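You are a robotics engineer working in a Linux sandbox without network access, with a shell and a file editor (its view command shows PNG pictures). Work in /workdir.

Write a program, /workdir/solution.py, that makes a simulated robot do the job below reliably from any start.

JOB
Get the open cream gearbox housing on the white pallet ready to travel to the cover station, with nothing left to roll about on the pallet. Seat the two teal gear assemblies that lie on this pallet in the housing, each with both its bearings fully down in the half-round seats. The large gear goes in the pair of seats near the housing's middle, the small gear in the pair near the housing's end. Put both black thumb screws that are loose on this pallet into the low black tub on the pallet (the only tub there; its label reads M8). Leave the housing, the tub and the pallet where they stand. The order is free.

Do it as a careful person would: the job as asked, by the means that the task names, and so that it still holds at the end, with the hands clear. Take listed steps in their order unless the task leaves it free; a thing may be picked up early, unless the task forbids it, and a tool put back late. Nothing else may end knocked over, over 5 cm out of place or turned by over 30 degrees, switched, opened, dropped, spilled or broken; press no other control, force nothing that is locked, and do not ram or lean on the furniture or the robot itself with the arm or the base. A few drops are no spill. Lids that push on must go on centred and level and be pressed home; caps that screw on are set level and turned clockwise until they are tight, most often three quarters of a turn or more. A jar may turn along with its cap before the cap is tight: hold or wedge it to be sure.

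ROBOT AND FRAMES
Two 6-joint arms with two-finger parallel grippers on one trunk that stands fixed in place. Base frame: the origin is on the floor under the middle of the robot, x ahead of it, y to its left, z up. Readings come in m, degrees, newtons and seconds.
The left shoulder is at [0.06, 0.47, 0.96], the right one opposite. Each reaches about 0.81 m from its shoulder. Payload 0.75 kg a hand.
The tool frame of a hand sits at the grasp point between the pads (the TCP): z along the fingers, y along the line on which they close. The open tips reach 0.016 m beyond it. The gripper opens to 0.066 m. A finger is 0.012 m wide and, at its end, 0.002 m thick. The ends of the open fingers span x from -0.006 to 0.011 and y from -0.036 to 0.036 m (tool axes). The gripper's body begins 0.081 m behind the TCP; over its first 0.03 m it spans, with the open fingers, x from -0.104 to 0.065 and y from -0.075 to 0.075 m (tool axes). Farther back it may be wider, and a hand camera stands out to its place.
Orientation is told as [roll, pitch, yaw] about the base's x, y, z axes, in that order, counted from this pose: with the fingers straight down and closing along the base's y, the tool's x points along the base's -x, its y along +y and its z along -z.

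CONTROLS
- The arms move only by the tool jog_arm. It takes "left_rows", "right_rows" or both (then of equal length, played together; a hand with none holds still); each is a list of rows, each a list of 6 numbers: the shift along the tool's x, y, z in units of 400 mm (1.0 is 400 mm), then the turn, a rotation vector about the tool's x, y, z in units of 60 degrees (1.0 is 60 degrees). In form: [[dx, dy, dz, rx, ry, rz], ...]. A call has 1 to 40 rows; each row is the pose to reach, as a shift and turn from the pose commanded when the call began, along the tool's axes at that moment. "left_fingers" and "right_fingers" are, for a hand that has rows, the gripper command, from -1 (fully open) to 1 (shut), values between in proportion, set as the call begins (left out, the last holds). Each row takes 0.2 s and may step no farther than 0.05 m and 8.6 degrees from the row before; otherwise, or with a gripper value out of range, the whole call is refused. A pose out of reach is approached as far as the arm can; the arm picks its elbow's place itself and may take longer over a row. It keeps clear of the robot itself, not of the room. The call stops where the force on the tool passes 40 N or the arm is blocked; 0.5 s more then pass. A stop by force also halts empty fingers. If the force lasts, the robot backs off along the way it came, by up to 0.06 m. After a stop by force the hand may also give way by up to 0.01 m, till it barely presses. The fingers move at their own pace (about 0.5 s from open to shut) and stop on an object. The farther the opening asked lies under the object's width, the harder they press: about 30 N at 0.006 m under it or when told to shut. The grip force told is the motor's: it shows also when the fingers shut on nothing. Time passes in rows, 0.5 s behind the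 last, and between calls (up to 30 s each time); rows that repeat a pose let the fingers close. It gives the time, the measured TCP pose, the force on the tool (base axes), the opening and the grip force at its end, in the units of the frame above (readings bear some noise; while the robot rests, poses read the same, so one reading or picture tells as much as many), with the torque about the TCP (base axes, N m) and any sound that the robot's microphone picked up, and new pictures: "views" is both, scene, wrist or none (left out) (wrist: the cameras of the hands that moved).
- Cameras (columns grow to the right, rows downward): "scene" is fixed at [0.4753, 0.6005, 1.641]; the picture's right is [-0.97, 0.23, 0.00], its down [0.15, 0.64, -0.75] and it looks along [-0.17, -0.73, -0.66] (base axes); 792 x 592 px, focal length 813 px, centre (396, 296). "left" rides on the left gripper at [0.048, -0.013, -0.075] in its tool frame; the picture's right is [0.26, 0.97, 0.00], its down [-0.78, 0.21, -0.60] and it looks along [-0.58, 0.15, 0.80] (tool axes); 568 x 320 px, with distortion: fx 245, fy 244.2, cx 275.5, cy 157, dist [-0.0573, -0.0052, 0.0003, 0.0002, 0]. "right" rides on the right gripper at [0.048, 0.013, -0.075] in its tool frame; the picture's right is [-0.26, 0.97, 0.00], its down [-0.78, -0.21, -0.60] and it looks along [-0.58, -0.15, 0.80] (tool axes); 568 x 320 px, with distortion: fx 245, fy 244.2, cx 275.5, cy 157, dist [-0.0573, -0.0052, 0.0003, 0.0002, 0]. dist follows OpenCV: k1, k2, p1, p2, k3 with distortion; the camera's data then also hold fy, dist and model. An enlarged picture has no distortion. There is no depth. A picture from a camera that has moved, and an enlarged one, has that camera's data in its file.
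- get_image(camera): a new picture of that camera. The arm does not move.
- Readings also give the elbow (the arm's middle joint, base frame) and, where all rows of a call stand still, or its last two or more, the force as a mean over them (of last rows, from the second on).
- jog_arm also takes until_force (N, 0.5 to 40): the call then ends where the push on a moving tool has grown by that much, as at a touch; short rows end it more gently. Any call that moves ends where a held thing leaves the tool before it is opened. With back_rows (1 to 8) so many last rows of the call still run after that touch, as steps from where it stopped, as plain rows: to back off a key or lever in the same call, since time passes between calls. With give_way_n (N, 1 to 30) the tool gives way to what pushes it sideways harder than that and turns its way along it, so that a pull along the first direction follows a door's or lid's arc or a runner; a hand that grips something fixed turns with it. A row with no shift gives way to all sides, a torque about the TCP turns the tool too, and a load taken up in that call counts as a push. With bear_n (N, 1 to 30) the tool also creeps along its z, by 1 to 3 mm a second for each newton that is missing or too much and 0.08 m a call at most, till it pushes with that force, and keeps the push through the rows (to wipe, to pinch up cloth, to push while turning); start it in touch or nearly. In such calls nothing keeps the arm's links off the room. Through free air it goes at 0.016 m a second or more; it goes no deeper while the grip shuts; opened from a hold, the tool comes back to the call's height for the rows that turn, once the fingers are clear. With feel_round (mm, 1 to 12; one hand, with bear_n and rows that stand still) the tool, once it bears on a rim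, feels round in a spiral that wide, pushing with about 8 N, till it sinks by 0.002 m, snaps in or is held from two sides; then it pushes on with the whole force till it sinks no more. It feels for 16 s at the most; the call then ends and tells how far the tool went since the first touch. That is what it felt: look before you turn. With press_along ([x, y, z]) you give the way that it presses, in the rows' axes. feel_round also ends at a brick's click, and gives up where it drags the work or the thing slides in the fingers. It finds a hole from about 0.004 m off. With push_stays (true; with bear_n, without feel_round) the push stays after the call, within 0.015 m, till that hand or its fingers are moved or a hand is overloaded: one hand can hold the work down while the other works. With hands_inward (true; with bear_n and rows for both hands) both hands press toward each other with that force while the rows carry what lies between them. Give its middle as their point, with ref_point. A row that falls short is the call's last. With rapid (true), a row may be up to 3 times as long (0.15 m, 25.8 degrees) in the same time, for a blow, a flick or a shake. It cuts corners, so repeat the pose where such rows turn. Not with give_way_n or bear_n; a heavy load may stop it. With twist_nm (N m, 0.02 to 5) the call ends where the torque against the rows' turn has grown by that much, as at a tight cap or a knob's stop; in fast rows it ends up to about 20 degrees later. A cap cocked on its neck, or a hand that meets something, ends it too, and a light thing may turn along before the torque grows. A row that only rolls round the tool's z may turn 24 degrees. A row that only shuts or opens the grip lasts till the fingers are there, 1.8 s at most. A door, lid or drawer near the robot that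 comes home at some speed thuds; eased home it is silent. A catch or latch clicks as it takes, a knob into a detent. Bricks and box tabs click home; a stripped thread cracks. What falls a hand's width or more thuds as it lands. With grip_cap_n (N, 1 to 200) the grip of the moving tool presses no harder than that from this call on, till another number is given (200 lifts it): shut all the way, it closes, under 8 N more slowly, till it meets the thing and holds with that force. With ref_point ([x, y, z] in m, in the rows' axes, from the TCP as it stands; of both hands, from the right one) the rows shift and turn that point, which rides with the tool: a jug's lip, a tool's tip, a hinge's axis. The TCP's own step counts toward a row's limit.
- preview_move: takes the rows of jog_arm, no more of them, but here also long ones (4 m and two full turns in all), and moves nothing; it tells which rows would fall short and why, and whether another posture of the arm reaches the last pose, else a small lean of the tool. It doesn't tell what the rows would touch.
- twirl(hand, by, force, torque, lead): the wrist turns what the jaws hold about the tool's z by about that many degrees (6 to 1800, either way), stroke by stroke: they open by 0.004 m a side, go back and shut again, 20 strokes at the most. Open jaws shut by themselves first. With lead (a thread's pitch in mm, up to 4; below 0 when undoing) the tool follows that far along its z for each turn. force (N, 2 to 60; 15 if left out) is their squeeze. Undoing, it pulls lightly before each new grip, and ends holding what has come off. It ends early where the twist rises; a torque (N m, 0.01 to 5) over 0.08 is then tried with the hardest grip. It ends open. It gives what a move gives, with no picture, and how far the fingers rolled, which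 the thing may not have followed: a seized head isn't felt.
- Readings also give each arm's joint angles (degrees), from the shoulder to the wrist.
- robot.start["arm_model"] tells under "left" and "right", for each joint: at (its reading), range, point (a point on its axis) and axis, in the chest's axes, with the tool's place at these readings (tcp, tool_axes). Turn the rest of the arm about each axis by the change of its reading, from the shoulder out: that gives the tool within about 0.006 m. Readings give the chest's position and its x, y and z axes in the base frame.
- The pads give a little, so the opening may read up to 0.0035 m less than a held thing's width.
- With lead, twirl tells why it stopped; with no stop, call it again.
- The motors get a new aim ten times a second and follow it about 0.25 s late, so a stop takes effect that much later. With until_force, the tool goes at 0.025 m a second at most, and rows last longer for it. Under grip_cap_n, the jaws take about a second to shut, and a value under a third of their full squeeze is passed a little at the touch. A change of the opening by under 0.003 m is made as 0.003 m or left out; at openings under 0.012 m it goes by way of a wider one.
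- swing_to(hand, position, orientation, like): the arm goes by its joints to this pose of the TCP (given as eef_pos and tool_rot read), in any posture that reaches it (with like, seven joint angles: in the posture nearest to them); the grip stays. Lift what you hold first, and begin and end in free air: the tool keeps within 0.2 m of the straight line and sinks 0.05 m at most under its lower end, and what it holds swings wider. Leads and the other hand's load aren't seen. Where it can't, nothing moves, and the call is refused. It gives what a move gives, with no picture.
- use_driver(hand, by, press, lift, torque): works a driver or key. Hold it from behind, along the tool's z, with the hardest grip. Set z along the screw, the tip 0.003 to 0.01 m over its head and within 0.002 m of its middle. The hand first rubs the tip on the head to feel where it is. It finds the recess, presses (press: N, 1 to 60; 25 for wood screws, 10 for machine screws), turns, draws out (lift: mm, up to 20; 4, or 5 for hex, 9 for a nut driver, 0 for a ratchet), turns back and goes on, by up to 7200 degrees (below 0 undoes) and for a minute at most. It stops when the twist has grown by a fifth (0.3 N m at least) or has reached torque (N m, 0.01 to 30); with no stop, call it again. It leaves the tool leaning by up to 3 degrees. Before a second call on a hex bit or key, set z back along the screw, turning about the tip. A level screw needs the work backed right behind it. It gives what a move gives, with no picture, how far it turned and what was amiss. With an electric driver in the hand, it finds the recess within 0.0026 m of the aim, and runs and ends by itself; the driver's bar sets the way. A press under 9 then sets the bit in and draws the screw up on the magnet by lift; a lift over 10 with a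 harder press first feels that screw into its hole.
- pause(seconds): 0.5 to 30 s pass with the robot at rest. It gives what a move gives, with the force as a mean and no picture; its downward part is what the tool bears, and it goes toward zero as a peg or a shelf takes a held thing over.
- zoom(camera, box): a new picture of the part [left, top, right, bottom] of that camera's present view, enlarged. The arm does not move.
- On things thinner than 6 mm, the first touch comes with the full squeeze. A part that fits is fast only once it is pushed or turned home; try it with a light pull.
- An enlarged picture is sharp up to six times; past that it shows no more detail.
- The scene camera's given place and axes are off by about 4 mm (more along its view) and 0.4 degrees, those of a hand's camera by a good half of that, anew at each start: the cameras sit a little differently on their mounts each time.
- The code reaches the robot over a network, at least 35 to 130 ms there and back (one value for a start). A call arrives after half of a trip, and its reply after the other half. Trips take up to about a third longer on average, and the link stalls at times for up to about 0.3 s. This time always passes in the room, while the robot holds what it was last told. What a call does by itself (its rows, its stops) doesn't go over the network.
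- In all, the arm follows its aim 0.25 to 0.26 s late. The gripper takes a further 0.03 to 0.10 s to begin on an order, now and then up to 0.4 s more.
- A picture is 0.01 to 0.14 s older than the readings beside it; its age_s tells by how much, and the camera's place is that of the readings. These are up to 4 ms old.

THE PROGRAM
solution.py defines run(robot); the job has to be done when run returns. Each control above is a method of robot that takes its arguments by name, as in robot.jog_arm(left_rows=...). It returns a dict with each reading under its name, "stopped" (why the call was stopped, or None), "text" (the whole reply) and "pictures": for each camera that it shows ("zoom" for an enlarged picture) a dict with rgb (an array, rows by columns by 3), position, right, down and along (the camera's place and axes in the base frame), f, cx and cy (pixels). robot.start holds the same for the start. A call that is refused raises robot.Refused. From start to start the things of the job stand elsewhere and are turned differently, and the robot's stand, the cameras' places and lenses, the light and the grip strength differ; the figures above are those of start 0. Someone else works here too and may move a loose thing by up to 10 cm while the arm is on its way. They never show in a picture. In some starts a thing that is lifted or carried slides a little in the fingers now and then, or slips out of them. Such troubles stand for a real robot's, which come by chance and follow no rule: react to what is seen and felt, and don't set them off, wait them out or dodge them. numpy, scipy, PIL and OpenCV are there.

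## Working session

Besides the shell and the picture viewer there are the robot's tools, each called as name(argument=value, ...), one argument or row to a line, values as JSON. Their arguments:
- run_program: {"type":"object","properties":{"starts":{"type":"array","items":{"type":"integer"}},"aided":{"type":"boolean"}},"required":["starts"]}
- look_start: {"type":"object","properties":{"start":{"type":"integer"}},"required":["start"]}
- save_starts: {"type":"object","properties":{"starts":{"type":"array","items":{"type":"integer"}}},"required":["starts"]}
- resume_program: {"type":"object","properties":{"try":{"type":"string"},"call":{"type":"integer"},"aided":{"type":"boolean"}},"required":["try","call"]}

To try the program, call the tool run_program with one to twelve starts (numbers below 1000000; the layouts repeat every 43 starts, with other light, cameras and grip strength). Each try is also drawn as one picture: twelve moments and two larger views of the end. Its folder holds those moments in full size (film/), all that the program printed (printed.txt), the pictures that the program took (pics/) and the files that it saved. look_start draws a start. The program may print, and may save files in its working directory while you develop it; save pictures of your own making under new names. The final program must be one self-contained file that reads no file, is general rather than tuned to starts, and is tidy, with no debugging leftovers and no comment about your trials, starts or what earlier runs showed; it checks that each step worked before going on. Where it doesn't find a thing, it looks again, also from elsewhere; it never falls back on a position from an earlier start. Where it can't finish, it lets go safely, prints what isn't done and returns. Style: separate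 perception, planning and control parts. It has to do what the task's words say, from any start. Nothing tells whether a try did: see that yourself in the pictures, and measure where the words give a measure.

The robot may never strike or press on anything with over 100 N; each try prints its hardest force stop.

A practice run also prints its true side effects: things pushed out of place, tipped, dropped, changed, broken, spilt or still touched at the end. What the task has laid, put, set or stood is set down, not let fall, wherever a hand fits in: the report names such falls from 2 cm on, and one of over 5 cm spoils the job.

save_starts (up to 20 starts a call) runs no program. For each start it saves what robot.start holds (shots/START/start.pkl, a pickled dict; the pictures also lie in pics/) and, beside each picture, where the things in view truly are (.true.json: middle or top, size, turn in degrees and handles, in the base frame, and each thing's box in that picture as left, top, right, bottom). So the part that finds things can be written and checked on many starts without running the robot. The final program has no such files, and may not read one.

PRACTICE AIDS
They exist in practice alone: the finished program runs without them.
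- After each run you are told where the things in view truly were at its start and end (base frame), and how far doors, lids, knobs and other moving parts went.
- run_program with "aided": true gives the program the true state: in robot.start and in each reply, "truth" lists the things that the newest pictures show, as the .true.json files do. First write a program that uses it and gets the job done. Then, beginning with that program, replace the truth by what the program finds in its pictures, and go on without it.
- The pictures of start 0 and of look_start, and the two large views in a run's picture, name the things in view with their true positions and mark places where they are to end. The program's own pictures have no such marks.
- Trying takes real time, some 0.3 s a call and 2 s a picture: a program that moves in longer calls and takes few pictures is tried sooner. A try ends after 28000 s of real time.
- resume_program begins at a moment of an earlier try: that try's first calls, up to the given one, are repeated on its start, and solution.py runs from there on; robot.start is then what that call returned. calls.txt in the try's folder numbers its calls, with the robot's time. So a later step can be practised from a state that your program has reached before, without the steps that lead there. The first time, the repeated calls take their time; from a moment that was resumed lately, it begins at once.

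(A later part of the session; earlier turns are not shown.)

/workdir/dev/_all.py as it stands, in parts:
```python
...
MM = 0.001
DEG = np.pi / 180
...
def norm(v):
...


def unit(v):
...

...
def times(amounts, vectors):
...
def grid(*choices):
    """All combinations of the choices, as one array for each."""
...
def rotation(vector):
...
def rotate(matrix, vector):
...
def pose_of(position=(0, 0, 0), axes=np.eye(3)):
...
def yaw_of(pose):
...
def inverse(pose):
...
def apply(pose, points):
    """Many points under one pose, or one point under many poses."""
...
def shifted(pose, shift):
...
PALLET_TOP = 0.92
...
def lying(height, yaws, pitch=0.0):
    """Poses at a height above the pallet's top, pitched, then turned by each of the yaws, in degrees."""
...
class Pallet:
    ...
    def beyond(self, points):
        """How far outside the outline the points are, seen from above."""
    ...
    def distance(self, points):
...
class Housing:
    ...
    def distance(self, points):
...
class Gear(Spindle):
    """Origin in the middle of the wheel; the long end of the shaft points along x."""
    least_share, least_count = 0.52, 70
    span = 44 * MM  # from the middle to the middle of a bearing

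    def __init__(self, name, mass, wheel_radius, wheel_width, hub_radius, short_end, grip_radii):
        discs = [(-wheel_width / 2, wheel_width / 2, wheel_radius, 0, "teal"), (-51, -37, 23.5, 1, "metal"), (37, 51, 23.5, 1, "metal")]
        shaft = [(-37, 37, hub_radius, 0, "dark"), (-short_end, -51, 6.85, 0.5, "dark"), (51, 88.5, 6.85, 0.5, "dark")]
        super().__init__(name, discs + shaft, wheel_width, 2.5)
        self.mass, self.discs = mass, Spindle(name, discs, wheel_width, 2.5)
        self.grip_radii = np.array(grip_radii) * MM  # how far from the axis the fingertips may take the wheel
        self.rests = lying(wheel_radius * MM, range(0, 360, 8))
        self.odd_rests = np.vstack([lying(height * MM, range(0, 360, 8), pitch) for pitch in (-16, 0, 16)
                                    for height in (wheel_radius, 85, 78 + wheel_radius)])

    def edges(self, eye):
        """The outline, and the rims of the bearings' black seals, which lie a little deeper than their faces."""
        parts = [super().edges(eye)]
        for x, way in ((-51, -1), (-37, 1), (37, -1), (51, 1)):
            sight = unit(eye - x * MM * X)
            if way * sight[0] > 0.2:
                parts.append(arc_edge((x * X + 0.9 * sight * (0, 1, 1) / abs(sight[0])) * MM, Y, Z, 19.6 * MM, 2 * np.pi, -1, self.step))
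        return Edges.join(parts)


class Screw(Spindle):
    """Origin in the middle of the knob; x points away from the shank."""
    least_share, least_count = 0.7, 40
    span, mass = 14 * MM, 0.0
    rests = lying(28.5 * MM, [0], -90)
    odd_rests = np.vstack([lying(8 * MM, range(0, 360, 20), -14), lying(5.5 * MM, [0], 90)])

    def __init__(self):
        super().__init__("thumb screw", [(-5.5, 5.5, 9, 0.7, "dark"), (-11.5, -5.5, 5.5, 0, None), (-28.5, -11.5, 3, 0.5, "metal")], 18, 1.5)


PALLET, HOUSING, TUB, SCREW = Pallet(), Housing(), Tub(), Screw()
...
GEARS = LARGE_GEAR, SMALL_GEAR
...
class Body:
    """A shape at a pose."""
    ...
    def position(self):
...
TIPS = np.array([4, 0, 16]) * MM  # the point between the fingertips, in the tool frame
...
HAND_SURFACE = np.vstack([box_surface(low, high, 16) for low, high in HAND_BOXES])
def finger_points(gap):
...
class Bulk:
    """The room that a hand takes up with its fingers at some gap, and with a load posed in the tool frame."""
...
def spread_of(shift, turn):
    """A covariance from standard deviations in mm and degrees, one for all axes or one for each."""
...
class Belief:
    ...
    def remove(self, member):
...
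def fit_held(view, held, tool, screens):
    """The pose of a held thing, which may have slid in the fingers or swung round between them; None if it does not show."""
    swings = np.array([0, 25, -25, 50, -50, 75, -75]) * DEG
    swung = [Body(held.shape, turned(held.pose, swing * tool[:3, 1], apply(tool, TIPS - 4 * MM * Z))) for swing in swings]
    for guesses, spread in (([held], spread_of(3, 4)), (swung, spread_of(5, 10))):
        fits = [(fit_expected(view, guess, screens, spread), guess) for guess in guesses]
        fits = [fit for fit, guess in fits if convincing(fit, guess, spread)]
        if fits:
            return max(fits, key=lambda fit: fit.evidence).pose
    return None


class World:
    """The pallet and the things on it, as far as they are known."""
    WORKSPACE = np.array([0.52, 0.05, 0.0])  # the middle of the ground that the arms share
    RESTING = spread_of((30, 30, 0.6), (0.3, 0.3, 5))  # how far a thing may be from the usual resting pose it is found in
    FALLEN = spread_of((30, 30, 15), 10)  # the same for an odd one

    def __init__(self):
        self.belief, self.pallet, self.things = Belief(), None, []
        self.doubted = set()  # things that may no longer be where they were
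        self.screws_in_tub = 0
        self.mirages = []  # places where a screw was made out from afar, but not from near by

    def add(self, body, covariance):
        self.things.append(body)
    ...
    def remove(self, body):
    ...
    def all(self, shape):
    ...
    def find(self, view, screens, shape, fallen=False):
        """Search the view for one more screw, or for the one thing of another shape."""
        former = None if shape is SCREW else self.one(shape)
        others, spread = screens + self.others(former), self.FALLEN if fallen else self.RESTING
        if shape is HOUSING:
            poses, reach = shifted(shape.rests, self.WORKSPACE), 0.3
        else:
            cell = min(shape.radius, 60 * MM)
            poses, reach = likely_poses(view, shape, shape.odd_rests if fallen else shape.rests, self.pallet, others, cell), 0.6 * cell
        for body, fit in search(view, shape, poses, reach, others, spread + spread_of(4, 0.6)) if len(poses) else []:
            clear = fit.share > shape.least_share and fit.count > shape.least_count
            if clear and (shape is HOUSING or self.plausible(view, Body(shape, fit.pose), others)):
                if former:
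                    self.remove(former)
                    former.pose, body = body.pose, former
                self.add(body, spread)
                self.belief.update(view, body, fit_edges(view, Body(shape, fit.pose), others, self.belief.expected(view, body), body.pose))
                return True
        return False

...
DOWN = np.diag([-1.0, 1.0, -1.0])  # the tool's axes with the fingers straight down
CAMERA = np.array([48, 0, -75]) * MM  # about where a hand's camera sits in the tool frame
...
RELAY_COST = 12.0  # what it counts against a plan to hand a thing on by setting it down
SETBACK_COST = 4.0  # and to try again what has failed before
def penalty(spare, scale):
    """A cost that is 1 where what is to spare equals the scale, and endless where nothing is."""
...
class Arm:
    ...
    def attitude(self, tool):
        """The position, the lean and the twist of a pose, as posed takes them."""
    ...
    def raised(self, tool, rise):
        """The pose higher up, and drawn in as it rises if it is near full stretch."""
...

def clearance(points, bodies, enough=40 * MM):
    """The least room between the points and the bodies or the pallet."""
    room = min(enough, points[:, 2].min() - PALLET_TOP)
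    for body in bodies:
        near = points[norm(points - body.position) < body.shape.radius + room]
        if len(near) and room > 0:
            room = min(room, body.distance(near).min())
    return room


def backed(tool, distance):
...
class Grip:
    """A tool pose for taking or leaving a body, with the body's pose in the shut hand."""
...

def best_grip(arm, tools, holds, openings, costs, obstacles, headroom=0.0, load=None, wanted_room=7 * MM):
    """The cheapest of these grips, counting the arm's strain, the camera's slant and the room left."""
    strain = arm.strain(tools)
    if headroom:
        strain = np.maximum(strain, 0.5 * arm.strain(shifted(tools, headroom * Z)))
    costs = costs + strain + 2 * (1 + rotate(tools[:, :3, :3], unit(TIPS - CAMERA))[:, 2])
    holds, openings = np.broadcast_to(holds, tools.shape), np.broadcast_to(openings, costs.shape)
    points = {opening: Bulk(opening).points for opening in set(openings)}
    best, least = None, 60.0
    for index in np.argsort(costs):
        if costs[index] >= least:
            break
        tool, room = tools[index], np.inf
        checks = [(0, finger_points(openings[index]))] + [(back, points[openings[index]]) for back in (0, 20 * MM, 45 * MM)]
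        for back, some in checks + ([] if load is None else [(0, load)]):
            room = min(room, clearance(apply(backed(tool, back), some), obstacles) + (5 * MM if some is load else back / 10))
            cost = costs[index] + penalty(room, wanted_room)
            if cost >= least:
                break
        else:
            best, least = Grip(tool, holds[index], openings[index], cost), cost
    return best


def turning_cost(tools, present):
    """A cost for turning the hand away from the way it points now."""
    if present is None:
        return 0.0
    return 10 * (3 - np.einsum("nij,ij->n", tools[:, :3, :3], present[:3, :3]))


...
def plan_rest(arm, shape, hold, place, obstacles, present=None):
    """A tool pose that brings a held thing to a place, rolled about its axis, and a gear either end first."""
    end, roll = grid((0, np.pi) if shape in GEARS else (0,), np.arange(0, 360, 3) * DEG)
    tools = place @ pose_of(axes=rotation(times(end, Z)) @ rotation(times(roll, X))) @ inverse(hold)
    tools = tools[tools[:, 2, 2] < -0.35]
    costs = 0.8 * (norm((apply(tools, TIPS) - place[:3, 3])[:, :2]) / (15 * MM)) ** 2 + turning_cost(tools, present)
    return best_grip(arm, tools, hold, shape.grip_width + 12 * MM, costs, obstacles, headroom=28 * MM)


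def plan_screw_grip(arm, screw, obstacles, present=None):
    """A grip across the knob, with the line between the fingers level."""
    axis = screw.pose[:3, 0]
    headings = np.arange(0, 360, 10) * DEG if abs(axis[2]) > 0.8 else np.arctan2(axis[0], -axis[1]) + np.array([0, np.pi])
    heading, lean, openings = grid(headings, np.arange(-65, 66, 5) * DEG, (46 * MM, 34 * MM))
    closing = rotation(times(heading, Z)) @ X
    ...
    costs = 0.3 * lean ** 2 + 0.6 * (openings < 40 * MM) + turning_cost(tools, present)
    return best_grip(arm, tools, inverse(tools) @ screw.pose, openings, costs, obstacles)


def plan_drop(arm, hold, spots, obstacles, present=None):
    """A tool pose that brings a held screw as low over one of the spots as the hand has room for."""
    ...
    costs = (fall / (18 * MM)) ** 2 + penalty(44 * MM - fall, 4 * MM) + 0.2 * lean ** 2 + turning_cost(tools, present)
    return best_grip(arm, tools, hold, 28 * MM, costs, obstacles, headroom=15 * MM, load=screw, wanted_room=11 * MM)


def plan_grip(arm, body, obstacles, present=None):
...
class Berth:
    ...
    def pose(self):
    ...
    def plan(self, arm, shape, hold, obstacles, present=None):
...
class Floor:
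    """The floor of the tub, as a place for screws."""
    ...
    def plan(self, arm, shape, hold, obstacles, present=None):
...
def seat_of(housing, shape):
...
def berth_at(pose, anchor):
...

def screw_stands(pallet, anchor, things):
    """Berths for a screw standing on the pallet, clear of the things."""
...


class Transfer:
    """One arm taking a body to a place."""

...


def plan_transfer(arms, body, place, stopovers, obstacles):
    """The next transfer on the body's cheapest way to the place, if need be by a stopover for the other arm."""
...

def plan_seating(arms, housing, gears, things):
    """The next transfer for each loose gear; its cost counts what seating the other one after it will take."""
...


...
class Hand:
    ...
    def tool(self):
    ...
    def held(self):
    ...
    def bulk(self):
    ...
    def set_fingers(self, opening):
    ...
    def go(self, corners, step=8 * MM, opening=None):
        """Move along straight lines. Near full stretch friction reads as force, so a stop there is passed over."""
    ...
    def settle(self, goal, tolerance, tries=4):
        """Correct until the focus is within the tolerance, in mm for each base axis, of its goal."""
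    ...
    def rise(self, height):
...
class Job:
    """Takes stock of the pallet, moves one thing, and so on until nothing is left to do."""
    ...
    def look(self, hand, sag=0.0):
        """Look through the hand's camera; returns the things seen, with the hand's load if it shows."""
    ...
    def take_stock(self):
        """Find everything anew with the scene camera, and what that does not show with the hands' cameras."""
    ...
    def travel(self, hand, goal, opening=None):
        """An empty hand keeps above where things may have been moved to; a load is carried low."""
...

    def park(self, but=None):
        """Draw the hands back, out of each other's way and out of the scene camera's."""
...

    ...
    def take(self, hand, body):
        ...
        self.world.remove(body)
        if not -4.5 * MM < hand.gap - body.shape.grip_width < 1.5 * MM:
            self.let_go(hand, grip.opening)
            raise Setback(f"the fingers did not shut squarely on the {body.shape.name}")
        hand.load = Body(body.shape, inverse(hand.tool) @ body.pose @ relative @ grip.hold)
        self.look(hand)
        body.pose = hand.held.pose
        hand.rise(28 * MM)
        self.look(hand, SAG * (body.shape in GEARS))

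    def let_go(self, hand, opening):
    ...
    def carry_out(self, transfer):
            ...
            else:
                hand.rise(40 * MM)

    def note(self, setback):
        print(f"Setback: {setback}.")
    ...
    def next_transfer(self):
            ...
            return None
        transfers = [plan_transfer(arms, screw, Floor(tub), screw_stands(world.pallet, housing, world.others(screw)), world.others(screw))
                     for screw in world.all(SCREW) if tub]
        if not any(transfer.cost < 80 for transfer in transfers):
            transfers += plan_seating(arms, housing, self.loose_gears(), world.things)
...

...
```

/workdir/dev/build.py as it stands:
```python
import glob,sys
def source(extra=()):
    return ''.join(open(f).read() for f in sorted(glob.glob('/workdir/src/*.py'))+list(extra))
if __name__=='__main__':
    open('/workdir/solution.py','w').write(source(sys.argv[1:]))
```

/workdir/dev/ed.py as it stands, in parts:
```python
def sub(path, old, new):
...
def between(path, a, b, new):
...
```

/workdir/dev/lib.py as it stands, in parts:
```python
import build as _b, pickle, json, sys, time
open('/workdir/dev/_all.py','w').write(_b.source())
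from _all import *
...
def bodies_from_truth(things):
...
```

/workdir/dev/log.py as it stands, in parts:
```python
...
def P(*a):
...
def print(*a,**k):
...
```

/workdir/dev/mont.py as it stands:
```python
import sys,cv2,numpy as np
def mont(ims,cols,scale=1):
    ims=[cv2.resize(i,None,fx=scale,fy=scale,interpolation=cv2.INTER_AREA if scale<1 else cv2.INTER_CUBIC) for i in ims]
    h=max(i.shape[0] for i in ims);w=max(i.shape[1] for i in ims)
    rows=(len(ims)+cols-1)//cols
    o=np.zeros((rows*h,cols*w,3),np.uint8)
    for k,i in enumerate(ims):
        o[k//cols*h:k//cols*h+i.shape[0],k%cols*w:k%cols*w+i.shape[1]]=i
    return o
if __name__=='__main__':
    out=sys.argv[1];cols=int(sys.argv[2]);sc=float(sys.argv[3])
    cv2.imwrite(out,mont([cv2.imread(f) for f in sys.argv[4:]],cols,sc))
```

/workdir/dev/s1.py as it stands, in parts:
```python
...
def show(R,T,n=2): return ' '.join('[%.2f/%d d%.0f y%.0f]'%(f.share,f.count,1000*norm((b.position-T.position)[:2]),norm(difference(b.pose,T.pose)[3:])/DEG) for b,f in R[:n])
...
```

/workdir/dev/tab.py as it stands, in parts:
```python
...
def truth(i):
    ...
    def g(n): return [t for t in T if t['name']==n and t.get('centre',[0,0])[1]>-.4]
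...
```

View /tmp/m.jpg

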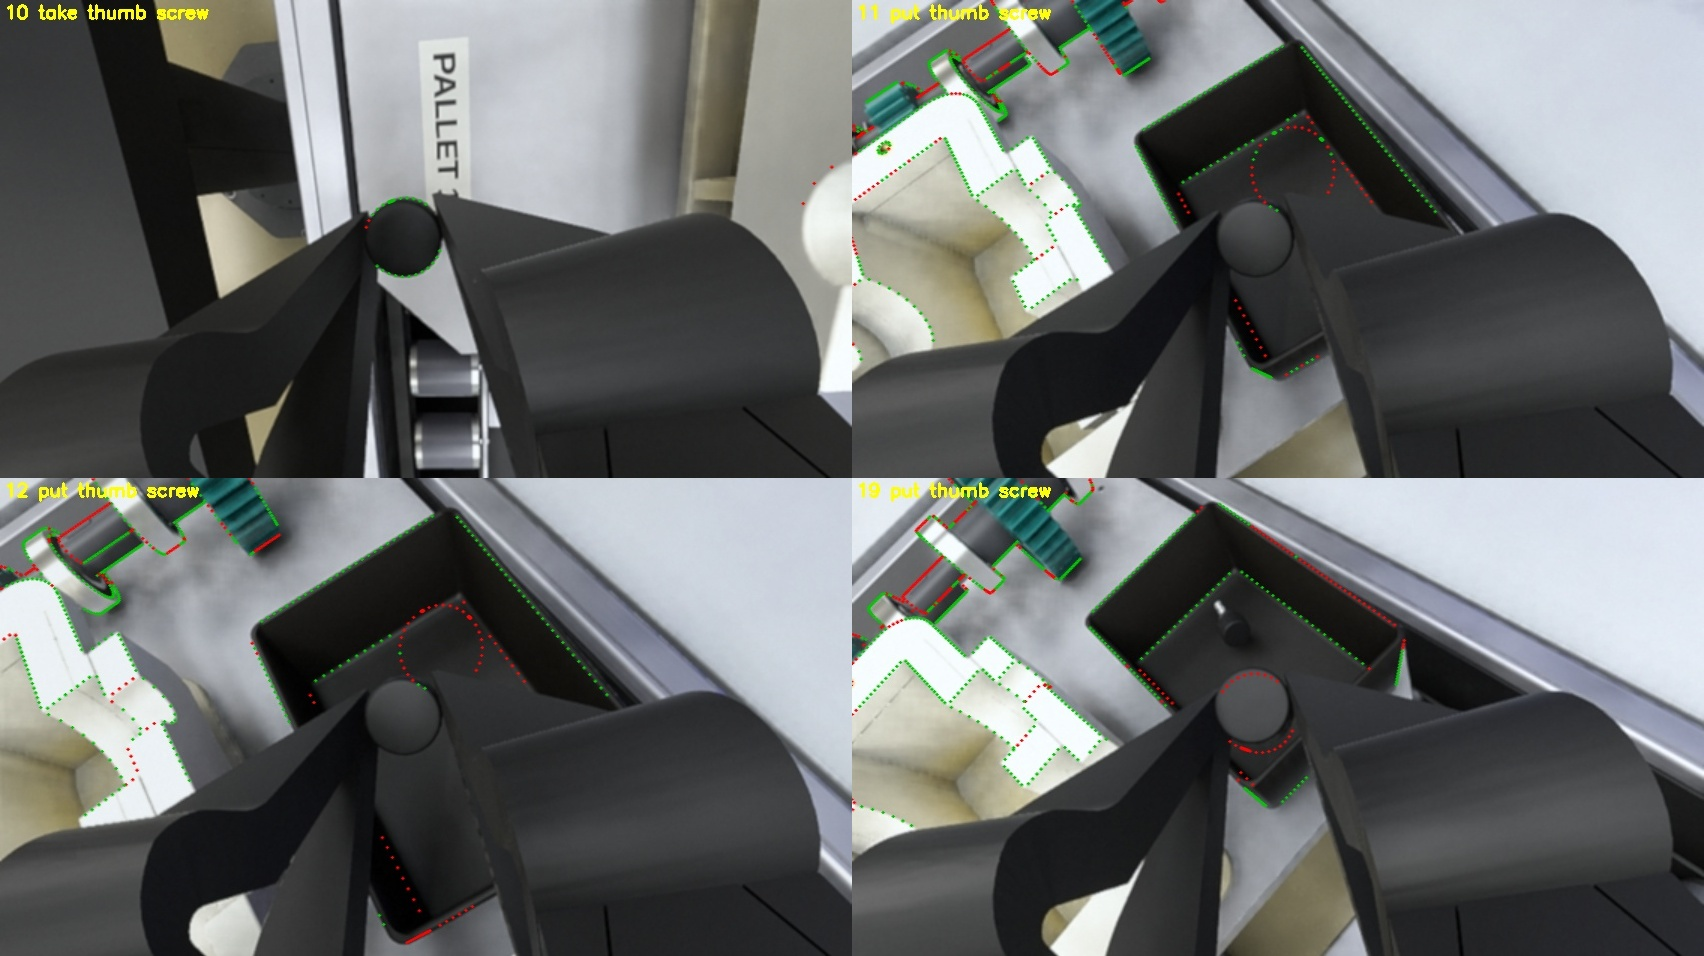

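```bash
cd /workdir && cp -r src /tmp/src_before_screws && cat > /tmp/e.py <<'E'
import sys; sys.path.insert(0,'/workdir/dev'); from ed import *
# ---- shapes
sub(B,'''    span = 44 * MM  # from the middle to the middle of a bearing
''','''    span = 44 * MM  # from the middle to the middle of a bearing
    odd_spread = 15  # how far in height, mm, it may be from the odd resting pose it is found in
''')
sub(B,'''    span, mass = 14 * MM, 0.0
    rests = lying(28.5 * MM, [0], -90)
    odd_rests = np.vstack([lying(8 * MM, range(0, 360, 20), -14), lying(5.5 * MM, [0], 90)])
''','''    span, mass, odd_spread = 14 * MM, 0.0, 1.5
    length, middle = 34 * MM, -11.5 * MM * X
    rests = lying(28.5 * MM, [0], -90)
    odd_rests = np.vstack([lying(9 * MM, range(0, 360, 20), -5), lying(5.5 * MM, [0], 90)])
''')
# ---- perception
sub(C,'''    FALLEN = spread_of((30, 30, 15), 10)  # the same for an odd one
''','')
sub(C,'''self.FALLEN if fallen else self.RESTING''','''spread_of((30, 30, shape.odd_spread), 10) if fallen else self.RESTING''')
sub(C,'''    """The pose of a held thing, which may have slid in the fingers or swung round between them; None if it does not show."""
    swings = np.array([0, 25, -25, 50, -50, 75, -75]) * DEG
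''','''    """The pose of a held thing, which may have slid in the fingers or, if heavy, swung round; None if it does not show."""
    swings = np.array([0, 25, -25, 50, -50, 75, -75] if held.shape.mass else []) * DEG
''')
# ---- planning
sub(D,'''def clearance(points, bodies, enough=40 * MM):
    """The least room between the points and the bodies or the pallet."""
    room = min(enough, points[:, 2].min() - PALLET_TOP)
''','''def clearance(points, bodies, floor=PALLET_TOP):
    """The least room between the points and the bodies or the floor, as far as it matters."""
    room = min(40 * MM, points[:, 2].min() - floor)
''')
sub(D,'''headroom=0.0, load=None, wanted_room=7 * MM):''','''headroom=0.0, load=None, wanted_room=7 * MM, floor=PALLET_TOP):''')
sub(D,'''clearance(apply(backed(tool, back), some), obstacles) + (5 * MM''','''clearance(apply(backed(tool, back), some), obstacles, floor) + (5 * MM''')
between(D,'def plan_screw_grip(','def plan_drop(','''def screw_grasps(screw):
    """Ways to take a screw: the point to shut on, the width there, the heading and tilt of the line between the fingers, a cost.

    A screw is taken across its knob. One that lies may also be taken askew, as it then turns on the spot, or from end to end.
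    """
    axis = screw.pose[:3, 0]
    if abs(axis[2]) > 0.8:
        return [(*screw.position, SCREW.grip_width, heading * DEG, 0, 0) for heading in range(0, 360, 10)]
    ends = np.arctan2(axis[1], axis[0]) + np.array([0, np.pi])
    across = [(*screw.position, SCREW.grip_width, end + (90 + skew) * DEG, tilt * DEG, (skew / 10) ** 2 + (tilt / 15) ** 2)
              for end, skew, tilt in itertools.product(ends, (0, -14, 14), (0, -10, 10, -20, 20, -30, 30))]
    return across + [(*apply(screw.pose, SCREW.middle), SCREW.length, end, 0, 3) for end in ends]


def plan_screw_grip(arm, screw, obstacles, present=None):
    """The fingertips go a little past the middle of the screw, or as far as the pallet lets them."""
    grasps = np.array(screw_grasps(screw))
    which, lean, slack = grid(range(len(grasps)), np.arange(-66, 67, 6) * DEG, np.array([26, 16, 10]) * MM)
    point, (width, heading, tilt, costs) = grasps[which, :3], grasps[which, 3:].T
    axes = rotation(times(heading - np.pi / 2, Z)) @ rotation(times(tilt, X)) @ rotation(times(lean, Y)) @ DOWN
    hang = np.abs(axes[:, 2, 0]) * 5 * MM + np.abs(axes[:, 2, 1]) * ((width + slack) / 2 + 2 * MM)
    depth = np.minimum(6 * MM, (point[:, 2] - PALLET_TOP - hang - MM) / -axes[:, 2, 2])
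    tools = pose_of(point + times(depth, axes[:, :, 2]) - axes @ TIPS, axes)
    costs = costs + 0.3 * lean ** 2 + penalty(slack, 14 * MM) + penalty(depth + MM, 4 * MM) + turning_cost(tools, present)
    return best_grip(arm, tools, inverse(tools) @ screw.pose, width + slack, costs, obstacles, floor=PALLET_TOP - 5 * MM)


def width_between_fingers(shape, hold):
    """A screw may be held across or from end to end."""
    return SCREW.length if shape is SCREW and abs(hold[1, 0]) > 0.7 else shape.grip_width


''')
sub(D,'''    return best_grip(arm, tools, hold, 28 * MM, costs, obstacles, headroom=15 * MM, load=screw, wanted_room=11 * MM)''',
'''    return best_grip(arm, tools, hold, width_between_fingers(SCREW, hold) + 10 * MM, costs, obstacles, 15 * MM, screw, 11 * MM)''')
sub(D,'''    return best_grip(arm, tools, hold, shape.grip_width + 12 * MM, costs, obstacles, headroom=28 * MM)''',
'''    return best_grip(arm, tools, hold, width_between_fingers(shape, hold) + 12 * MM, costs, obstacles, 28 * MM, floor=PALLET_TOP - 5 * MM)''')
E
python /tmp/e.py && cat dev/ed.py && cat > dev/v4.py <<'E'
from lib import *
from tab import truth
rng=np.random.default_rng(1); res=[]
def layout(k):
    B=bodies_from_truth(truth(k))
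    return B,('small' in B) and Body(PALLET,pose_of(B['small'].position*(1,1,0)+[.05,-.135,.92]))
def cases(ks,n):
  for k in ks:
    B,pal=layout(k); others=[v for kk,v in B.items() if kk!='screws']
    if len(others)<4 or not B['screws']: continue
    m=0
    while m<n:
        s0=B['screws'][rng.integers(len(B['screws']))].position; a=rng.uniform(0,6.3)
        p=s0*(1,1,0)+rng.uniform(.03,.11)*np.array([np.cos(a),np.sin(a),0])
        b=Body(SCREW,shifted(lying(9*MM,[rng.uniform(0,360)])[0],p)); pts=apply(b.pose,SCREW.surface)
        room=min(o.distance(pts).min() for o in others)
        if PALLET.beyond(apply(inverse(pal.pose),pts)).max()>0 or room<0: continue
        m+=1; yield k,b,others,room,B,pal
if __name__=='__main__':
  t0=time.time()
  for k,b,others,room,B,pal in cases(range(0,32),6):
    c=[]
    for obs in (others,[B['housing'],B['tub']]+[Body(g,seat_of(B['housing'],g).pose) for g in GEARS]):
        T=[Transfer(a,b,Floor(B['tub']),obs) for a in ARMS.values()]; gs=[plan_grip(a,b,obs) for a in ARMS.values()]
        c+=[min([g.cost for g in gs if g]+[99]),min([t.cost for t in T]+[99])]
    res.append((room*1000,*c))
    if min(c[1],c[3])>30: print(k,'room %.0f'%(room*1000),'pos',b.position[:2]*1000,'rel H',apply(inverse(B['housing'].pose),b.position)[:2]*1000,'axis %.0f'%(yaw_of(b.pose)/DEG),np.round(c))
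  res=np.array(res); print(time.time()-t0,len(res))
  for lo,hi in((0,5),(5,10),(10,20),(20,30),(30,45),(45,200)):
    r=res[(res[:,0]>=lo)&(res[:,0]<hi)]; print(lo,hi,np.sort(np.minimum(r[:,1],r[:,3])).round())
E
cd dev && python v3.py ../runs/021_start2 21 && timeout 560 python v4.py
```

```text
def sub(path, old, new):
    s=open(path).read(); assert s.count(old)==1,(path,old[:60],s.count(old)); open(path,'w').write(s.replace(old,new))
def between(path, a, b, new):
    s=open(path).read(); assert s.count(a)==1,(path,a,s.count(a)); i=s.index(a); j=s.index(b,i) if b else len(s); open(path,'w').write(s[:i]+new+s[j:])
A,B,C,D,E,F=['/workdir/src/'+n for n in('a_geometry.py','b_shapes.py','c_perception.py','d_planning.py','e_control.py','f_job.py')]
housing [492.56 -39.91 998.28] [ 1.    0.01 -0.  ]
tub [674.2  -64.74 919.61] [-0.16  0.99 -0.01]
large gear [671.63 101.93 966.22] [-1.  0. -0.]
thumb screw [397.19  42.21 928.37] [ 0.39  0.92 -0.03]
   left (np.float64(3.7), array([  1.64, -11.53,   0.  , -60.27]), np.float64(0.05237225580386351))
     drop None
   right (np.float64(5.0), array([ 12.84, -15.99,   0.  ,  11.62]), np.float64(0.034729555388694155))
     drop (np.float64(9.6), array([676.64, -79.52, 972.58]), array([0.54, 0.62, 0.56]))
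small gear [493.53 -26.98 996.61] [ 1.   -0.   -0.01]
```

```bash
cd /workdir/dev && cat > w2.py <<'E'
from v4 import *
for k,b,others,room,B,pal in cases([0,2,3],4):
    out=[]
    for a in ARMS.values():
        t0=time.time(); g=plan_grip(a,b,others); t1=time.time(); d=g and Floor(B['tub']).plan(a,SCREW,g.hold,others); out.append('%s %.1fs %s %.1fs'%(g and round(g.cost,1),t1-t0,d and round(d.cost,1),time.time()-t1))
    print(k,round(room*1000),out,flush=True)
E
timeout 200 python w2.py
```

```text
0 1 ['4.5 0.1s 12.1 1.5s', '4.6 0.1s 3.8 1.7s']
0 41 ['1.7 0.0s 14.3 1.5s', '4.9 0.1s 4.0 1.6s']
0 11 ['4.8 0.1s 9.1 1.4s', '4.9 0.1s 5.1 2.7s']
0 33 ['4.8 0.1s 9.0 1.4s', '4.7 0.1s 5.1 2.8s']
2 52 ['1.7 0.0s None 0.2s', '2.5 0.0s 9.6 0.9s']
2 12 ['1.8 0.0s None 0.2s', '42.7 0.0s 9.1 1.0s']
2 3 ['14.4 0.2s None 0.2s', '30.1 0.0s 8.5 0.9s']
2 6 ['1.9 0.0s None 0.2s', '13.1 0.0s 9.0 0.9s']
3 48 ['1.7 0.0s None 0.5s', '4.7 0.0s 15.6 1.5s']
3 21 ['4.9 0.2s None 0.5s', '14.8 0.1s 14.4 1.4s']
3 19 ['4.7 0.1s None 0.5s', '7.1 0.0s 19.8 1.4s']
3 2 ['11.6 0.1s 31.6 0.5s', '4.2 0.0s 9.5 1.2s']
```

```bash
cd /workdir/dev && cat > w2.py <<'E'
from v4 import *
drop={}; res=[]
for k,b,others,room,B,pal in cases(range(32),12):
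    if k not in drop:
        s=B['screws'][0]; g=[plan_grip(a,s,others) for a in ARMS.values()]; g=g[0] or g[1]
        drop[k]=[(lambda d:d.cost if d else 99)(Floor(B['tub']).plan(a,SCREW,g.hold,others)) for a in ARMS.values()]; print('layout',k,'drop',np.round(drop[k]),flush=True)
    c=[]
    for obs in (others,[B['housing'],B['tub']]+[Body(g,seat_of(B['housing'],g).pose) for g in GEARS]):
        c.append([(lambda g:g.cost if g else 99)(plan_grip(a,b,obs)) for a in ARMS.values()])
    c=np.array(c); direct=(c+99*(np.array(drop[k])>40)).min(); res.append((room*1000,c.min(),direct))
    if direct>25: print('  ',k,'room %.0f'%(room*1000),'rel H',apply(inverse(B['housing'].pose),b.position)[:2]*1000,'axis %.0f'%(yaw_of(inverse(B['housing'].pose)@b.pose)/DEG),np.round(c).ravel(),flush=True)
res=np.array(res); print(len(res),[(t,np.mean(res[:,1]>t).round(3),np.mean(res[:,2]>t).round(3)) for t in(10,15,25,59)])
E
timeout 550 python w2.py
```

```text
layout 0 drop [11.  4.]
layout 1 drop [9. 4.]
   1 room 0 rel H [-64.84  70.39] axis 98 [40. 39. 40. 39.]
layout 2 drop [99. 11.]
   2 room 1 rel H [-26.75 196.85] axis -167 [ 5. 99.  2. 99.]
   2 room 1 rel H [-29.84 189.15] axis -20 [ 4. 99.  2. 99.]
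   2 room 1 rel H [-34.27 163.68] axis -60 [99. 99.  2. 35.]
   2 room 14 rel H [-68.57 186.86] axis 157 [ 2. 99.  2. 99.]
layout 3 drop [99.  9.]
   3 room 34 rel H [-81.31 128.87] axis -28 [ 2. 27.  2. 29.]
   3 room 5 rel H [-44.26 155.61] axis -96 [ 2. 99.  2. 99.]
layout 4 drop [38.  3.]
layout 5 drop [53.  3.]
   5 room 3 rel H [ -6.09 134.39] axis 49 [99. 99.  2. 99.]
   5 room 0 rel H [-23.09 118.93] axis 37 [99. 99. 10. 99.]
   5 room 3 rel H [ -2.82 135.84] axis 174 [99. 99.  5. 99.]
layout 6 drop [ 7. 17.]
layout 7 drop [99.  2.]
   7 room 2 rel H [-21.72 135.4 ] axis 19 [30. 99.  5. 26.]
layout 8 drop [46.  3.]
   8 room 9 rel H [-47.65 169.91] axis -39 [ 3. 31.  2. 36.]
layout 9 drop [8. 7.]
layout 10 drop [17.  3.]
   10 room 1 rel H [65.47 14.79] axis 85 [35. 35. 35. 35.]
layout 11 drop [99.  4.]
layout 12 drop [6. 5.]
layout 13 drop [9. 3.]
layout 14 drop [14.  3.]
layout 15 drop [ 8. 17.]
layout 16 drop [8. 5.]
layout 17 drop [27.  5.]
layout 18 drop [ 3. 15.]
layout 19 drop [99.  3.]
   19 room 4 rel H [-20.17 133.1 ] axis -44 [99. 99.  3. 99.]
   19 room 0 rel H [ 74.61 -79.75] axis 12 [99 99 99 99]
   19 room 2 rel H [ -9.11 124.42] axis 145 [99. 99.  7. 99.]
   19 room 15 rel H [ 80.64 -67.83] axis -78 [99 99 99 99]
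   19 room 0 rel H [-36.71 128.76] axis 78 [ 7. 99.  2. 99.]
layout 20 drop [8. 8.]
   20 room 0 rel H [-64.59   0.39] axis 97 [99 99 99 99]
   20 room 1 rel H [-66.04 -33.53] axis 99 [99 99 99 99]
layout 21 drop [ 7. 11.]
layout 22 drop [21.  4.]
layout 23 drop [7. 4.]
layout 24 drop [9. 4.]
   24 room 1 rel H [-66.16 -10.31] axis 56 [99 99 99 99]
layout 25 drop [33.  5.]
layout 26 drop [ 4. 99.]
layout 27 drop [99.  3.]
   27 room 2 rel H [-23.41 135.79] axis 126 [99. 99.  3. 99.]
   27 room 1 rel H [-71.  -19.5] axis -119 [99 99 99 99]
layout 28 drop [10.  7.]
layout 29 drop [5. 8.]
layout 30 drop [54.  3.]
   30 room 0 rel H [ 42.31 122.59] axis 113 [99. 99.  3. 99.]
   30 room 5 rel H [-73.12 125.06] axis 123 [ 2. 99.  2. 99.]
   30 room 1 rel H [ -1.15 121.88] axis 163 [99. 99. 12. 99.]
layout 31 drop [6. 3.]
384 [(10, np.float64(0.06), np.float64(0.12)), (15, np.float64(0.034), np.float64(0.091)), (25, np.float64(0.021), np.float64(0.068)), (59, np.float64(0.016), np.float64(0.052))]
```

```bash
cd /workdir && cat > /tmp/e.py <<'E'
import sys; sys.path.insert(0,'/workdir/dev'); from ed import *
between(D,'def best_grip(','def turning_cost(','''def best_grip(arm, tools, holds, openings, costs, obstacles, headroom=0.0, load=None, wanted_room=7 * MM):
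    """The cheapest of these grips, counting the arm's strain, the camera's slant and the room left."""
    def rooms(tool, opening):
        yield clearance(apply(tool, finger_points(opening)), obstacles, PALLET_TOP - 5 * MM)  # the tips may skim the pallet
        yield clearance(apply(tool, HAND_SURFACE), obstacles)
        for back in (20 * MM, 45 * MM):
            yield clearance(apply(backed(tool, back), Bulk(opening).points), obstacles) + back / 10
        if load is not None:
            yield clearance(apply(tool, load), obstacles) + 5 * MM

    strain = arm.strain(tools)
    if headroom:
        strain = np.maximum(strain, 0.5 * arm.strain(shifted(tools, headroom * Z)))
    costs = costs + strain + 2 * (1 + rotate(tools[:, :3, :3], unit(TIPS - CAMERA))[:, 2])
    holds, openings = np.broadcast_to(holds, tools.shape), np.broadcast_to(openings, costs.shape)
    best, least = None, 60.0
    for index in np.argsort(costs):
        if costs[index] >= least:
            break
        for room in itertools.accumulate(rooms(tools[index], openings[index]), min):
            cost = costs[index] + penalty(room, wanted_room)
            if cost >= least:
                break
        else:
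            best, least = Grip(tools[index], holds[index], openings[index], cost), cost
    return best


''')
sub(D,', costs, obstacles, floor=PALLET_TOP - 5 * MM)',', costs, obstacles)')
sub(D,'costs, obstacles, 28 * MM, floor=PALLET_TOP - 5 * MM)','costs, obstacles, headroom=28 * MM)')
sub(D,'''    return best_grip(arm, tools, hold, width_between_fingers(SCREW, hold) + 10 * MM, costs, obstacles, 15 * MM, screw, 11 * MM)''',
'''    opening = width_between_fingers(SCREW, hold) + 10 * MM
    return best_grip(arm, tools, hold, opening, costs, obstacles, headroom=15 * MM, load=screw, wanted_room=11 * MM)''')
between(D,'def screw_stands(','class Transfer:','''def screw_stopovers(arms, pallet, anchor, things):
    """Berths for a screw, standing or lying, on roomy spots of the pallet that both arms reach well."""
    spots = apply(pallet.pose, PALLET.spots(40 * MM, 30 * MM))
    room = np.min([body.distance(spots + rise * Z) for body in things for rise in (10 * MM, 45 * MM, 70 * MM)], axis=0)
    costs = penalty(room - 20 * MM, 25 * MM) + sum(penalty(0.78 - norm(spots - arm.shoulder), 0.15) for arm in arms)
    return [berth_at(shifted(rest, spot * (1, 1, 0)), anchor) for spot in spots[np.argsort(costs)[:4]] for rest in (*SCREW.rests, *SCREW.odd_rests[:-1:3])]


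''')
sub(F,'screw_stands(world.pallet, housing, world.others(screw))','screw_stopovers(arms, world.pallet, housing, world.others(screw))')
sub(F,'''        if not -4.5 * MM < hand.gap - body.shape.grip_width < 1.5 * MM:
            self.let_go(hand, grip.opening)
''','''        if not -4.5 * MM < hand.gap - width_between_fingers(body.shape, grip.hold) < 1.5 * MM:
            hand.set_fingers(grip.opening)
''')
sub(F,'''        body.pose = hand.held.pose
        hand.rise(28 * MM)
''','''        body.pose = hand.held.pose
        self.withdraw(hand, 28 * MM)
''')
sub(F,'''    def park(self, but=None):''','''    def withdraw(self, hand, distance):
        """Draw the hand straight up or back along its fingers, whichever leaves more room."""
        ways = hand.arm.raised(hand.tool, distance), backed(hand.tool, distance)
        rooms = [clearance(apply(tool, hand.bulk.points), self.world.things) for tool in ways]
        hand.settle(ways[int(rooms[0] < min(rooms[1], 10 * MM))], (5, 5, 4), 3)

    def park(self, but=None):''')
sub(F,'''            else:
                hand.rise(40 * MM)
''','''            else:
                self.withdraw(hand, 40 * MM)
''')
E
python /tmp/e.py && cd dev && cat > w3.py <<'E'
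from v4 import *
arms=list(ARMS.values()); n=0
for k,b,others,room,B,pal in cases([2,3,5,19,30],12):
    if apply(inverse(B['housing'].pose),b.position)[1]<.115: continue
    t0=time.time(); st=screw_stopovers(arms,pal,B['housing'],others)
    T=plan_transfer(arms,b,Floor(B['tub']),st,others)
    print(k,round(room*1000),T.arm.name,round(T.cost,1),type(T.place).__name__,(T.place.pose[:3,3]*1000,T.place.pose[:3,0]) if isinstance(T.place,Berth) else '','%.1fs'%(time.time()-t0),flush=True)
B,pal=layout(30); others=[v for kk,v in B.items() if kk!='screws']
for b in B['screws']:
    t0=time.time();T=plan_transfer(arms,b,Floor(B['tub']),screw_stopovers(arms,pal,B['housing'],others),others)
    print(b.position,T.arm.name,round(T.cost,1),type(T.place).__name__,(T.place.pose[:3,3]*1000,T.place.pose[:3,0]) if isinstance(T.place,Berth) else '','%.1fs'%(time.time()-t0),flush=True)
E
timeout 500 python w3.py
```

```text
2 5 left 74.9 Berth (array([412.,  87., 929.]), array([ 0.5 , -0.86,  0.09])) 14.1s
2 50 right 14.3 Floor  1.1s
2 44 right 14.1 Floor  1.1s
2 52 right 12.2 Floor  1.1s
2 12 left 28.1 Berth (array([412.,  47., 929.]), array([-1.  ,  0.  ,  0.09])) 9.2s
2 3 right 38.6 Floor  17.7s
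2 0 left inf Floor  3.8s
3 18 right 27.0 Floor  26.8s
3 19 right 16.2 Floor  14.3s
3 36 right 11.9 Floor  1.7s
5 1 left inf Floor  9.5s
5 22 left 21.2 Berth (array([312.,  87., 929.]), array([1.  , 0.  , 0.09])) 17.2s
5 33 right 5.6 Floor  2.6s
5 21 right 7.8 Floor  2.5s
5 0 left 55.6 Berth (array([312.,  87., 929.]), array([-1.  ,  0.  ,  0.09])) 21.8s
19 6 left inf Floor  9.1s
19 30 right 13.0 Floor  1.8s
19 0 left 23.0 Berth (array([312. ,  87. , 948.5]), array([0., 0., 1.])) 16.2s
19 8 right 12.0 Floor  2.1s
19 30 right 11.0 Floor  3.1s
19 18 right 8.9 Floor  2.3s
19 20 right 7.3 Floor  1.9s
19 7 left 25.4 Berth (array([312.,  87., 929.]), array([1.  , 0.  , 0.09])) 14.8s
30 11 left inf Floor  5.4s
30 26 left inf Floor  2.4s
30 34 right 22.3 Floor  4.5s
[0.39 0.17 0.95] right 56.3 Floor  8.8s
[ 0.39 -0.12  0.95] right 3.9 Floor  1.7s
```

```bash
cd /workdir/dev && cat > w4.py <<'E'
from v4 import *
arms=list(ARMS.values())
B,pal=layout(30); others=[v for kk,v in B.items() if kk!='screws']; b=B['screws'][0]
print([(o.shape.name,o.position) for o in others],pal.position)
for a in arms:
    g=plan_grip(a,b,others); print(a.name,g and (g.cost,a.attitude(g.tool)[3:]/DEG))
for st in screw_stopovers(arms,pal,B['housing'],others):
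    T=Transfer(arms[0],b,st,others); g=plan_grip(arms[1],Body(SCREW,st.pose),others)
    print(st.pose[:3,3],st.pose[:3,0],round(T.cost,1),g and round(g.cost,1))
E
timeout 500 python w4.py
```

```text
[('small gear', array([0.47, 0.18, 0.94])), ('large gear', array([0.62, 0.15, 0.97])), ('tub', array([ 0.59, -0.09,  0.92])), ('housing', array([0.42, 0.02, 1.  ]))] [0.52 0.04 0.92]
left (np.float64(1.4448190954324869), array([  -7.29,  -41.36,    0.  , -147.07]))
right (np.float64(52.403573473869), array([ 22.57, -62.02,   0.  , -42.91]))
[0.52 0.02 0.95] [ 0. -0.  1.] inf None
[0.52 0.02 0.93] [1.   0.   0.09] inf None
[0.52 0.02 0.93] [0.5  0.86 0.09] inf None
[0.52 0.02 0.93] [-0.5   0.86  0.09] inf None
[0.52 0.02 0.93] [-1.    0.    0.09] inf None
[0.52 0.02 0.93] [-0.5  -0.86  0.09] inf None
[0.52 0.02 0.93] [ 0.5  -0.86  0.09] inf None
[0.56 0.02 0.95] [ 0. -0.  1.] inf 51.2
[0.56 0.02 0.93] [1.   0.   0.09] inf None
[0.56 0.02 0.93] [0.5  0.86 0.09] inf None
[0.56 0.02 0.93] [-0.5   0.86  0.09] inf None
[0.56 0.02 0.93] [-1.    0.    0.09] inf None
[0.56 0.02 0.93] [-0.5  -0.86  0.09] inf None
[0.56 0.02 0.93] [ 0.5  -0.86  0.09] inf None
[0.52 0.06 0.95] [ 0. -0.  1.] 6.3 None
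[0.52 0.06 0.93] [1.   0.   0.09] inf None
[0.52 0.06 0.93] [0.5  0.86 0.09] inf None
[0.52 0.06 0.93] [-0.5   0.86  0.09] inf None
[0.52 0.06 0.93] [-1.    0.    0.09] inf None
[0.52 0.06 0.93] [-0.5  -0.86  0.09] inf None
[0.52 0.06 0.93] [ 0.5  -0.86  0.09] inf None
[0.56 0.06 0.95] [ 0. -0.  1.] inf None
[0.56 0.06 0.93] [1.   0.   0.09] inf None
[0.56 0.06 0.93] [0.5  0.86 0.09] inf None
[0.56 0.06 0.93] [-0.5   0.86  0.09] inf None
[0.56 0.06 0.93] [-1.    0.    0.09] inf None
[0.56 0.06 0.93] [-0.5  -0.86  0.09] inf None
[0.56 0.06 0.93] [ 0.5  -0.86  0.09] inf None
```

```bash
cd /workdir && cat > /tmp/e.py <<'E'
import sys; sys.path.insert(0,'/workdir/dev'); from ed import *
between(D,'def screw_stopovers(','def plan_seating(','''def screw_stopovers(pallet, anchor, things):
    """Berths for a screw, standing or lying on the pallet, clear of the things."""
    spots = apply(pallet.pose, PALLET.spots(30 * MM, 25 * MM))
    room = np.min([body.distance(spots + rise * Z) for body in things for rise in (10 * MM, 45 * MM, 70 * MM)], axis=0)
    rests = [(rest, 24 * MM) for rest in SCREW.rests] + [(rest, 34 * MM) for rest in SCREW.odd_rests[:-1:3]]
    return [berth_at(shifted(rest, spot * (1, 1, 0)), anchor) for rest, wanted in rests for spot in spots[room > wanted]]


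class Transfer:
    """One arm taking a body, by a grip if there is one, to a place."""

    def __init__(self, arm, body, grip, place, obstacles):
        self.arm, self.body, self.place = arm, body, place
        rest = grip and place.plan(arm, body.shape, grip.hold, obstacles)
        self.cost = grip.cost + rest.cost + SETBACK_COST * arm.setbacks[body.shape] ** 2 if rest else np.inf


def plan_transfer(arms, body, place, stopovers, obstacles):
    """The next transfer on the body's cheapest way to the place, if need be by a stopover for the other arm."""
    grips = {arm: plan_grip(arm, body, obstacles) for arm in arms}
    transfers = [Transfer(arm, body, grips[arm], place, obstacles) for arm in arms]
    limit = min(transfer.cost for transfer in transfers) - RELAY_COST - 4
    for first, second in itertools.permutations(arms) if limit > 3 else ():
        legs = [Transfer(first, body, grips[first], stopover, obstacles) for stopover in stopovers]
        relays = [(leg, plan_grip(second, Body(body.shape, leg.place.pose), obstacles)) for leg in legs if leg.cost < limit]
        for leg, grip in sorted((relay for relay in relays if relay[1]), key=lambda relay: relay[0].cost + relay[1].cost)[:3]:
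            leg.cost += RELAY_COST + Transfer(second, body, grip, place, obstacles).cost
            transfers.append(leg)
    return min(transfers, key=lambda transfer: transfer.cost)


''')
sub(F,'screw_stopovers(arms, world.pallet, housing, world.others(screw))','screw_stopovers(world.pallet, housing, world.others(screw))')
E
python /tmp/e.py && cd dev && sed -i 's/screw_stopovers(arms,/screw_stopovers(/g' w3.py && timeout 550 python w3.py
```

```text
2 5 left 75.6 Berth (array([407.,  82., 929.]), array([0.5 , 0.86, 0.09])) 3.5s
2 50 right 14.3 Floor  1.1s
2 44 right 14.1 Floor  1.1s
2 52 right 12.2 Floor  1.0s
2 12 left 29.3 Berth (array([407., 112., 929.]), array([-0.5 , -0.86,  0.09])) 3.0s
2 3 right 38.6 Floor  4.1s
2 0 left inf Floor  0.1s
3 18 right 27.0 Floor  9.4s
3 19 right 16.2 Floor  1.5s
3 36 right 11.9 Floor  1.5s
5 1 left inf Floor  0.3s
5 22 left 20.8 Berth (array([307.,  82., 929.]), array([1.  , 0.  , 0.09])) 8.3s
5 33 right 5.6 Floor  2.1s
5 21 right 7.8 Floor  2.2s
5 0 left 55.3 Berth (array([307.,  82., 929.]), array([-1.  ,  0.  ,  0.09])) 6.9s
19 6 left inf Floor  0.3s
19 30 right 13.0 Floor  1.6s
19 0 left 22.9 Berth (array([307. ,  82. , 948.5]), array([0., 0., 1.])) 5.3s
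19 8 right 12.0 Floor  1.8s
19 30 right 11.0 Floor  2.6s
19 18 right 8.9 Floor  2.0s
19 20 right 7.3 Floor  1.6s
19 7 left 25.1 Berth (array([307.,  82., 929.]), array([1.  , 0.  , 0.09])) 7.2s
30 11 left 31.6 Berth (array([357., 162., 929.]), array([ 0.5 , -0.86,  0.09])) 5.8s
30 26 left 27.4 Berth (array([357., 162., 929.]), array([ 0.5 , -0.86,  0.09])) 6.2s
30 34 right 22.3 Floor  7.7s
[0.39 0.17 0.95] left 20.9 Berth (array([357. , 162. , 948.5]), array([ 0., -0.,  1.])) 7.5s
[ 0.39 -0.12  0.95] right 3.9 Floor  1.7s
```

```bash
cd /workdir && cat > /tmp/e.py <<'E'
import sys; sys.path.insert(0,'/workdir/dev'); from ed import *
sub(F,'transfer.cost < 80','transfer.cost < 40')
E
python /tmp/e.py && cat > dev/topple.py <<'E'


# ---------------- dev: knock the screws over first, then do the screws only
_work=Job.work
def work(self):
    self.take_stock(); rng=np.random.default_rng(int(abs(self.world.things[0].position[0])*1e7)%9973)
    for screw in list(self.world.all(SCREW)):
        G=[(g.cost,h,g) for h in self.hands for g in [plan_grip(h.arm,screw,self.world.others(screw))] if g]
        _,hand,g=min(G,key=lambda x:x[0]); self.park(but=hand)
        self.travel(hand,backed(g.tool,40*MM),g.opening); self.look(hand)
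        g=plan_grip(hand.arm,screw,self.world.others(screw),hand.tool)
        hand.go([backed(g.tool,4*MM)]); way=g.tool[:3,1]*rng.choice([-1,1])
        if clearance(apply(shifted(hand.tool,28*MM*way),hand.bulk.points),self.world.others(screw))<5*MM: way=-way
        hand.go([shifted(hand.tool,28*MM*way)]); self.world.remove(screw); self.withdraw(hand,50*MM)
    self.upset=True; P('#### toppled'); self.loose_gears=lambda:[]
    _work(self)
Job.work=work
E
python dev/build.py dev/log.py dev/aid.py dev/topple.py && cat dev/aid.py | head -30
```

```text
# ---------------- aided survey
def _bodies(things):
    B=[]
    for t in things:
        n=t['name']
        if 'centre' not in t or t['centre'][1]<-.4 or 'yaw' not in t: continue
        c=np.array(t['centre']); y=t['yaw']*DEG
        if n=='gearbox housing': B.append(Body(HOUSING,flat_pose(c+[0,0,.039],y+np.pi)))
        if n=='large gear assembly': B.append(Body(LARGE_GEAR,flat_pose(c,y)))
        if n=='small gear assembly': B.append(Body(SMALL_GEAR,flat_pose(c,y+np.pi)))
        if n=='parts tub': B.append(Body(TUB,flat_pose(c-[0,0,.026],y)))
        if n=='thumb screw':
            B.append(Body(SCREW,pose_of(c+[0,0,.0115],SCREW.rests[0,:3,:3])))
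    return B
```

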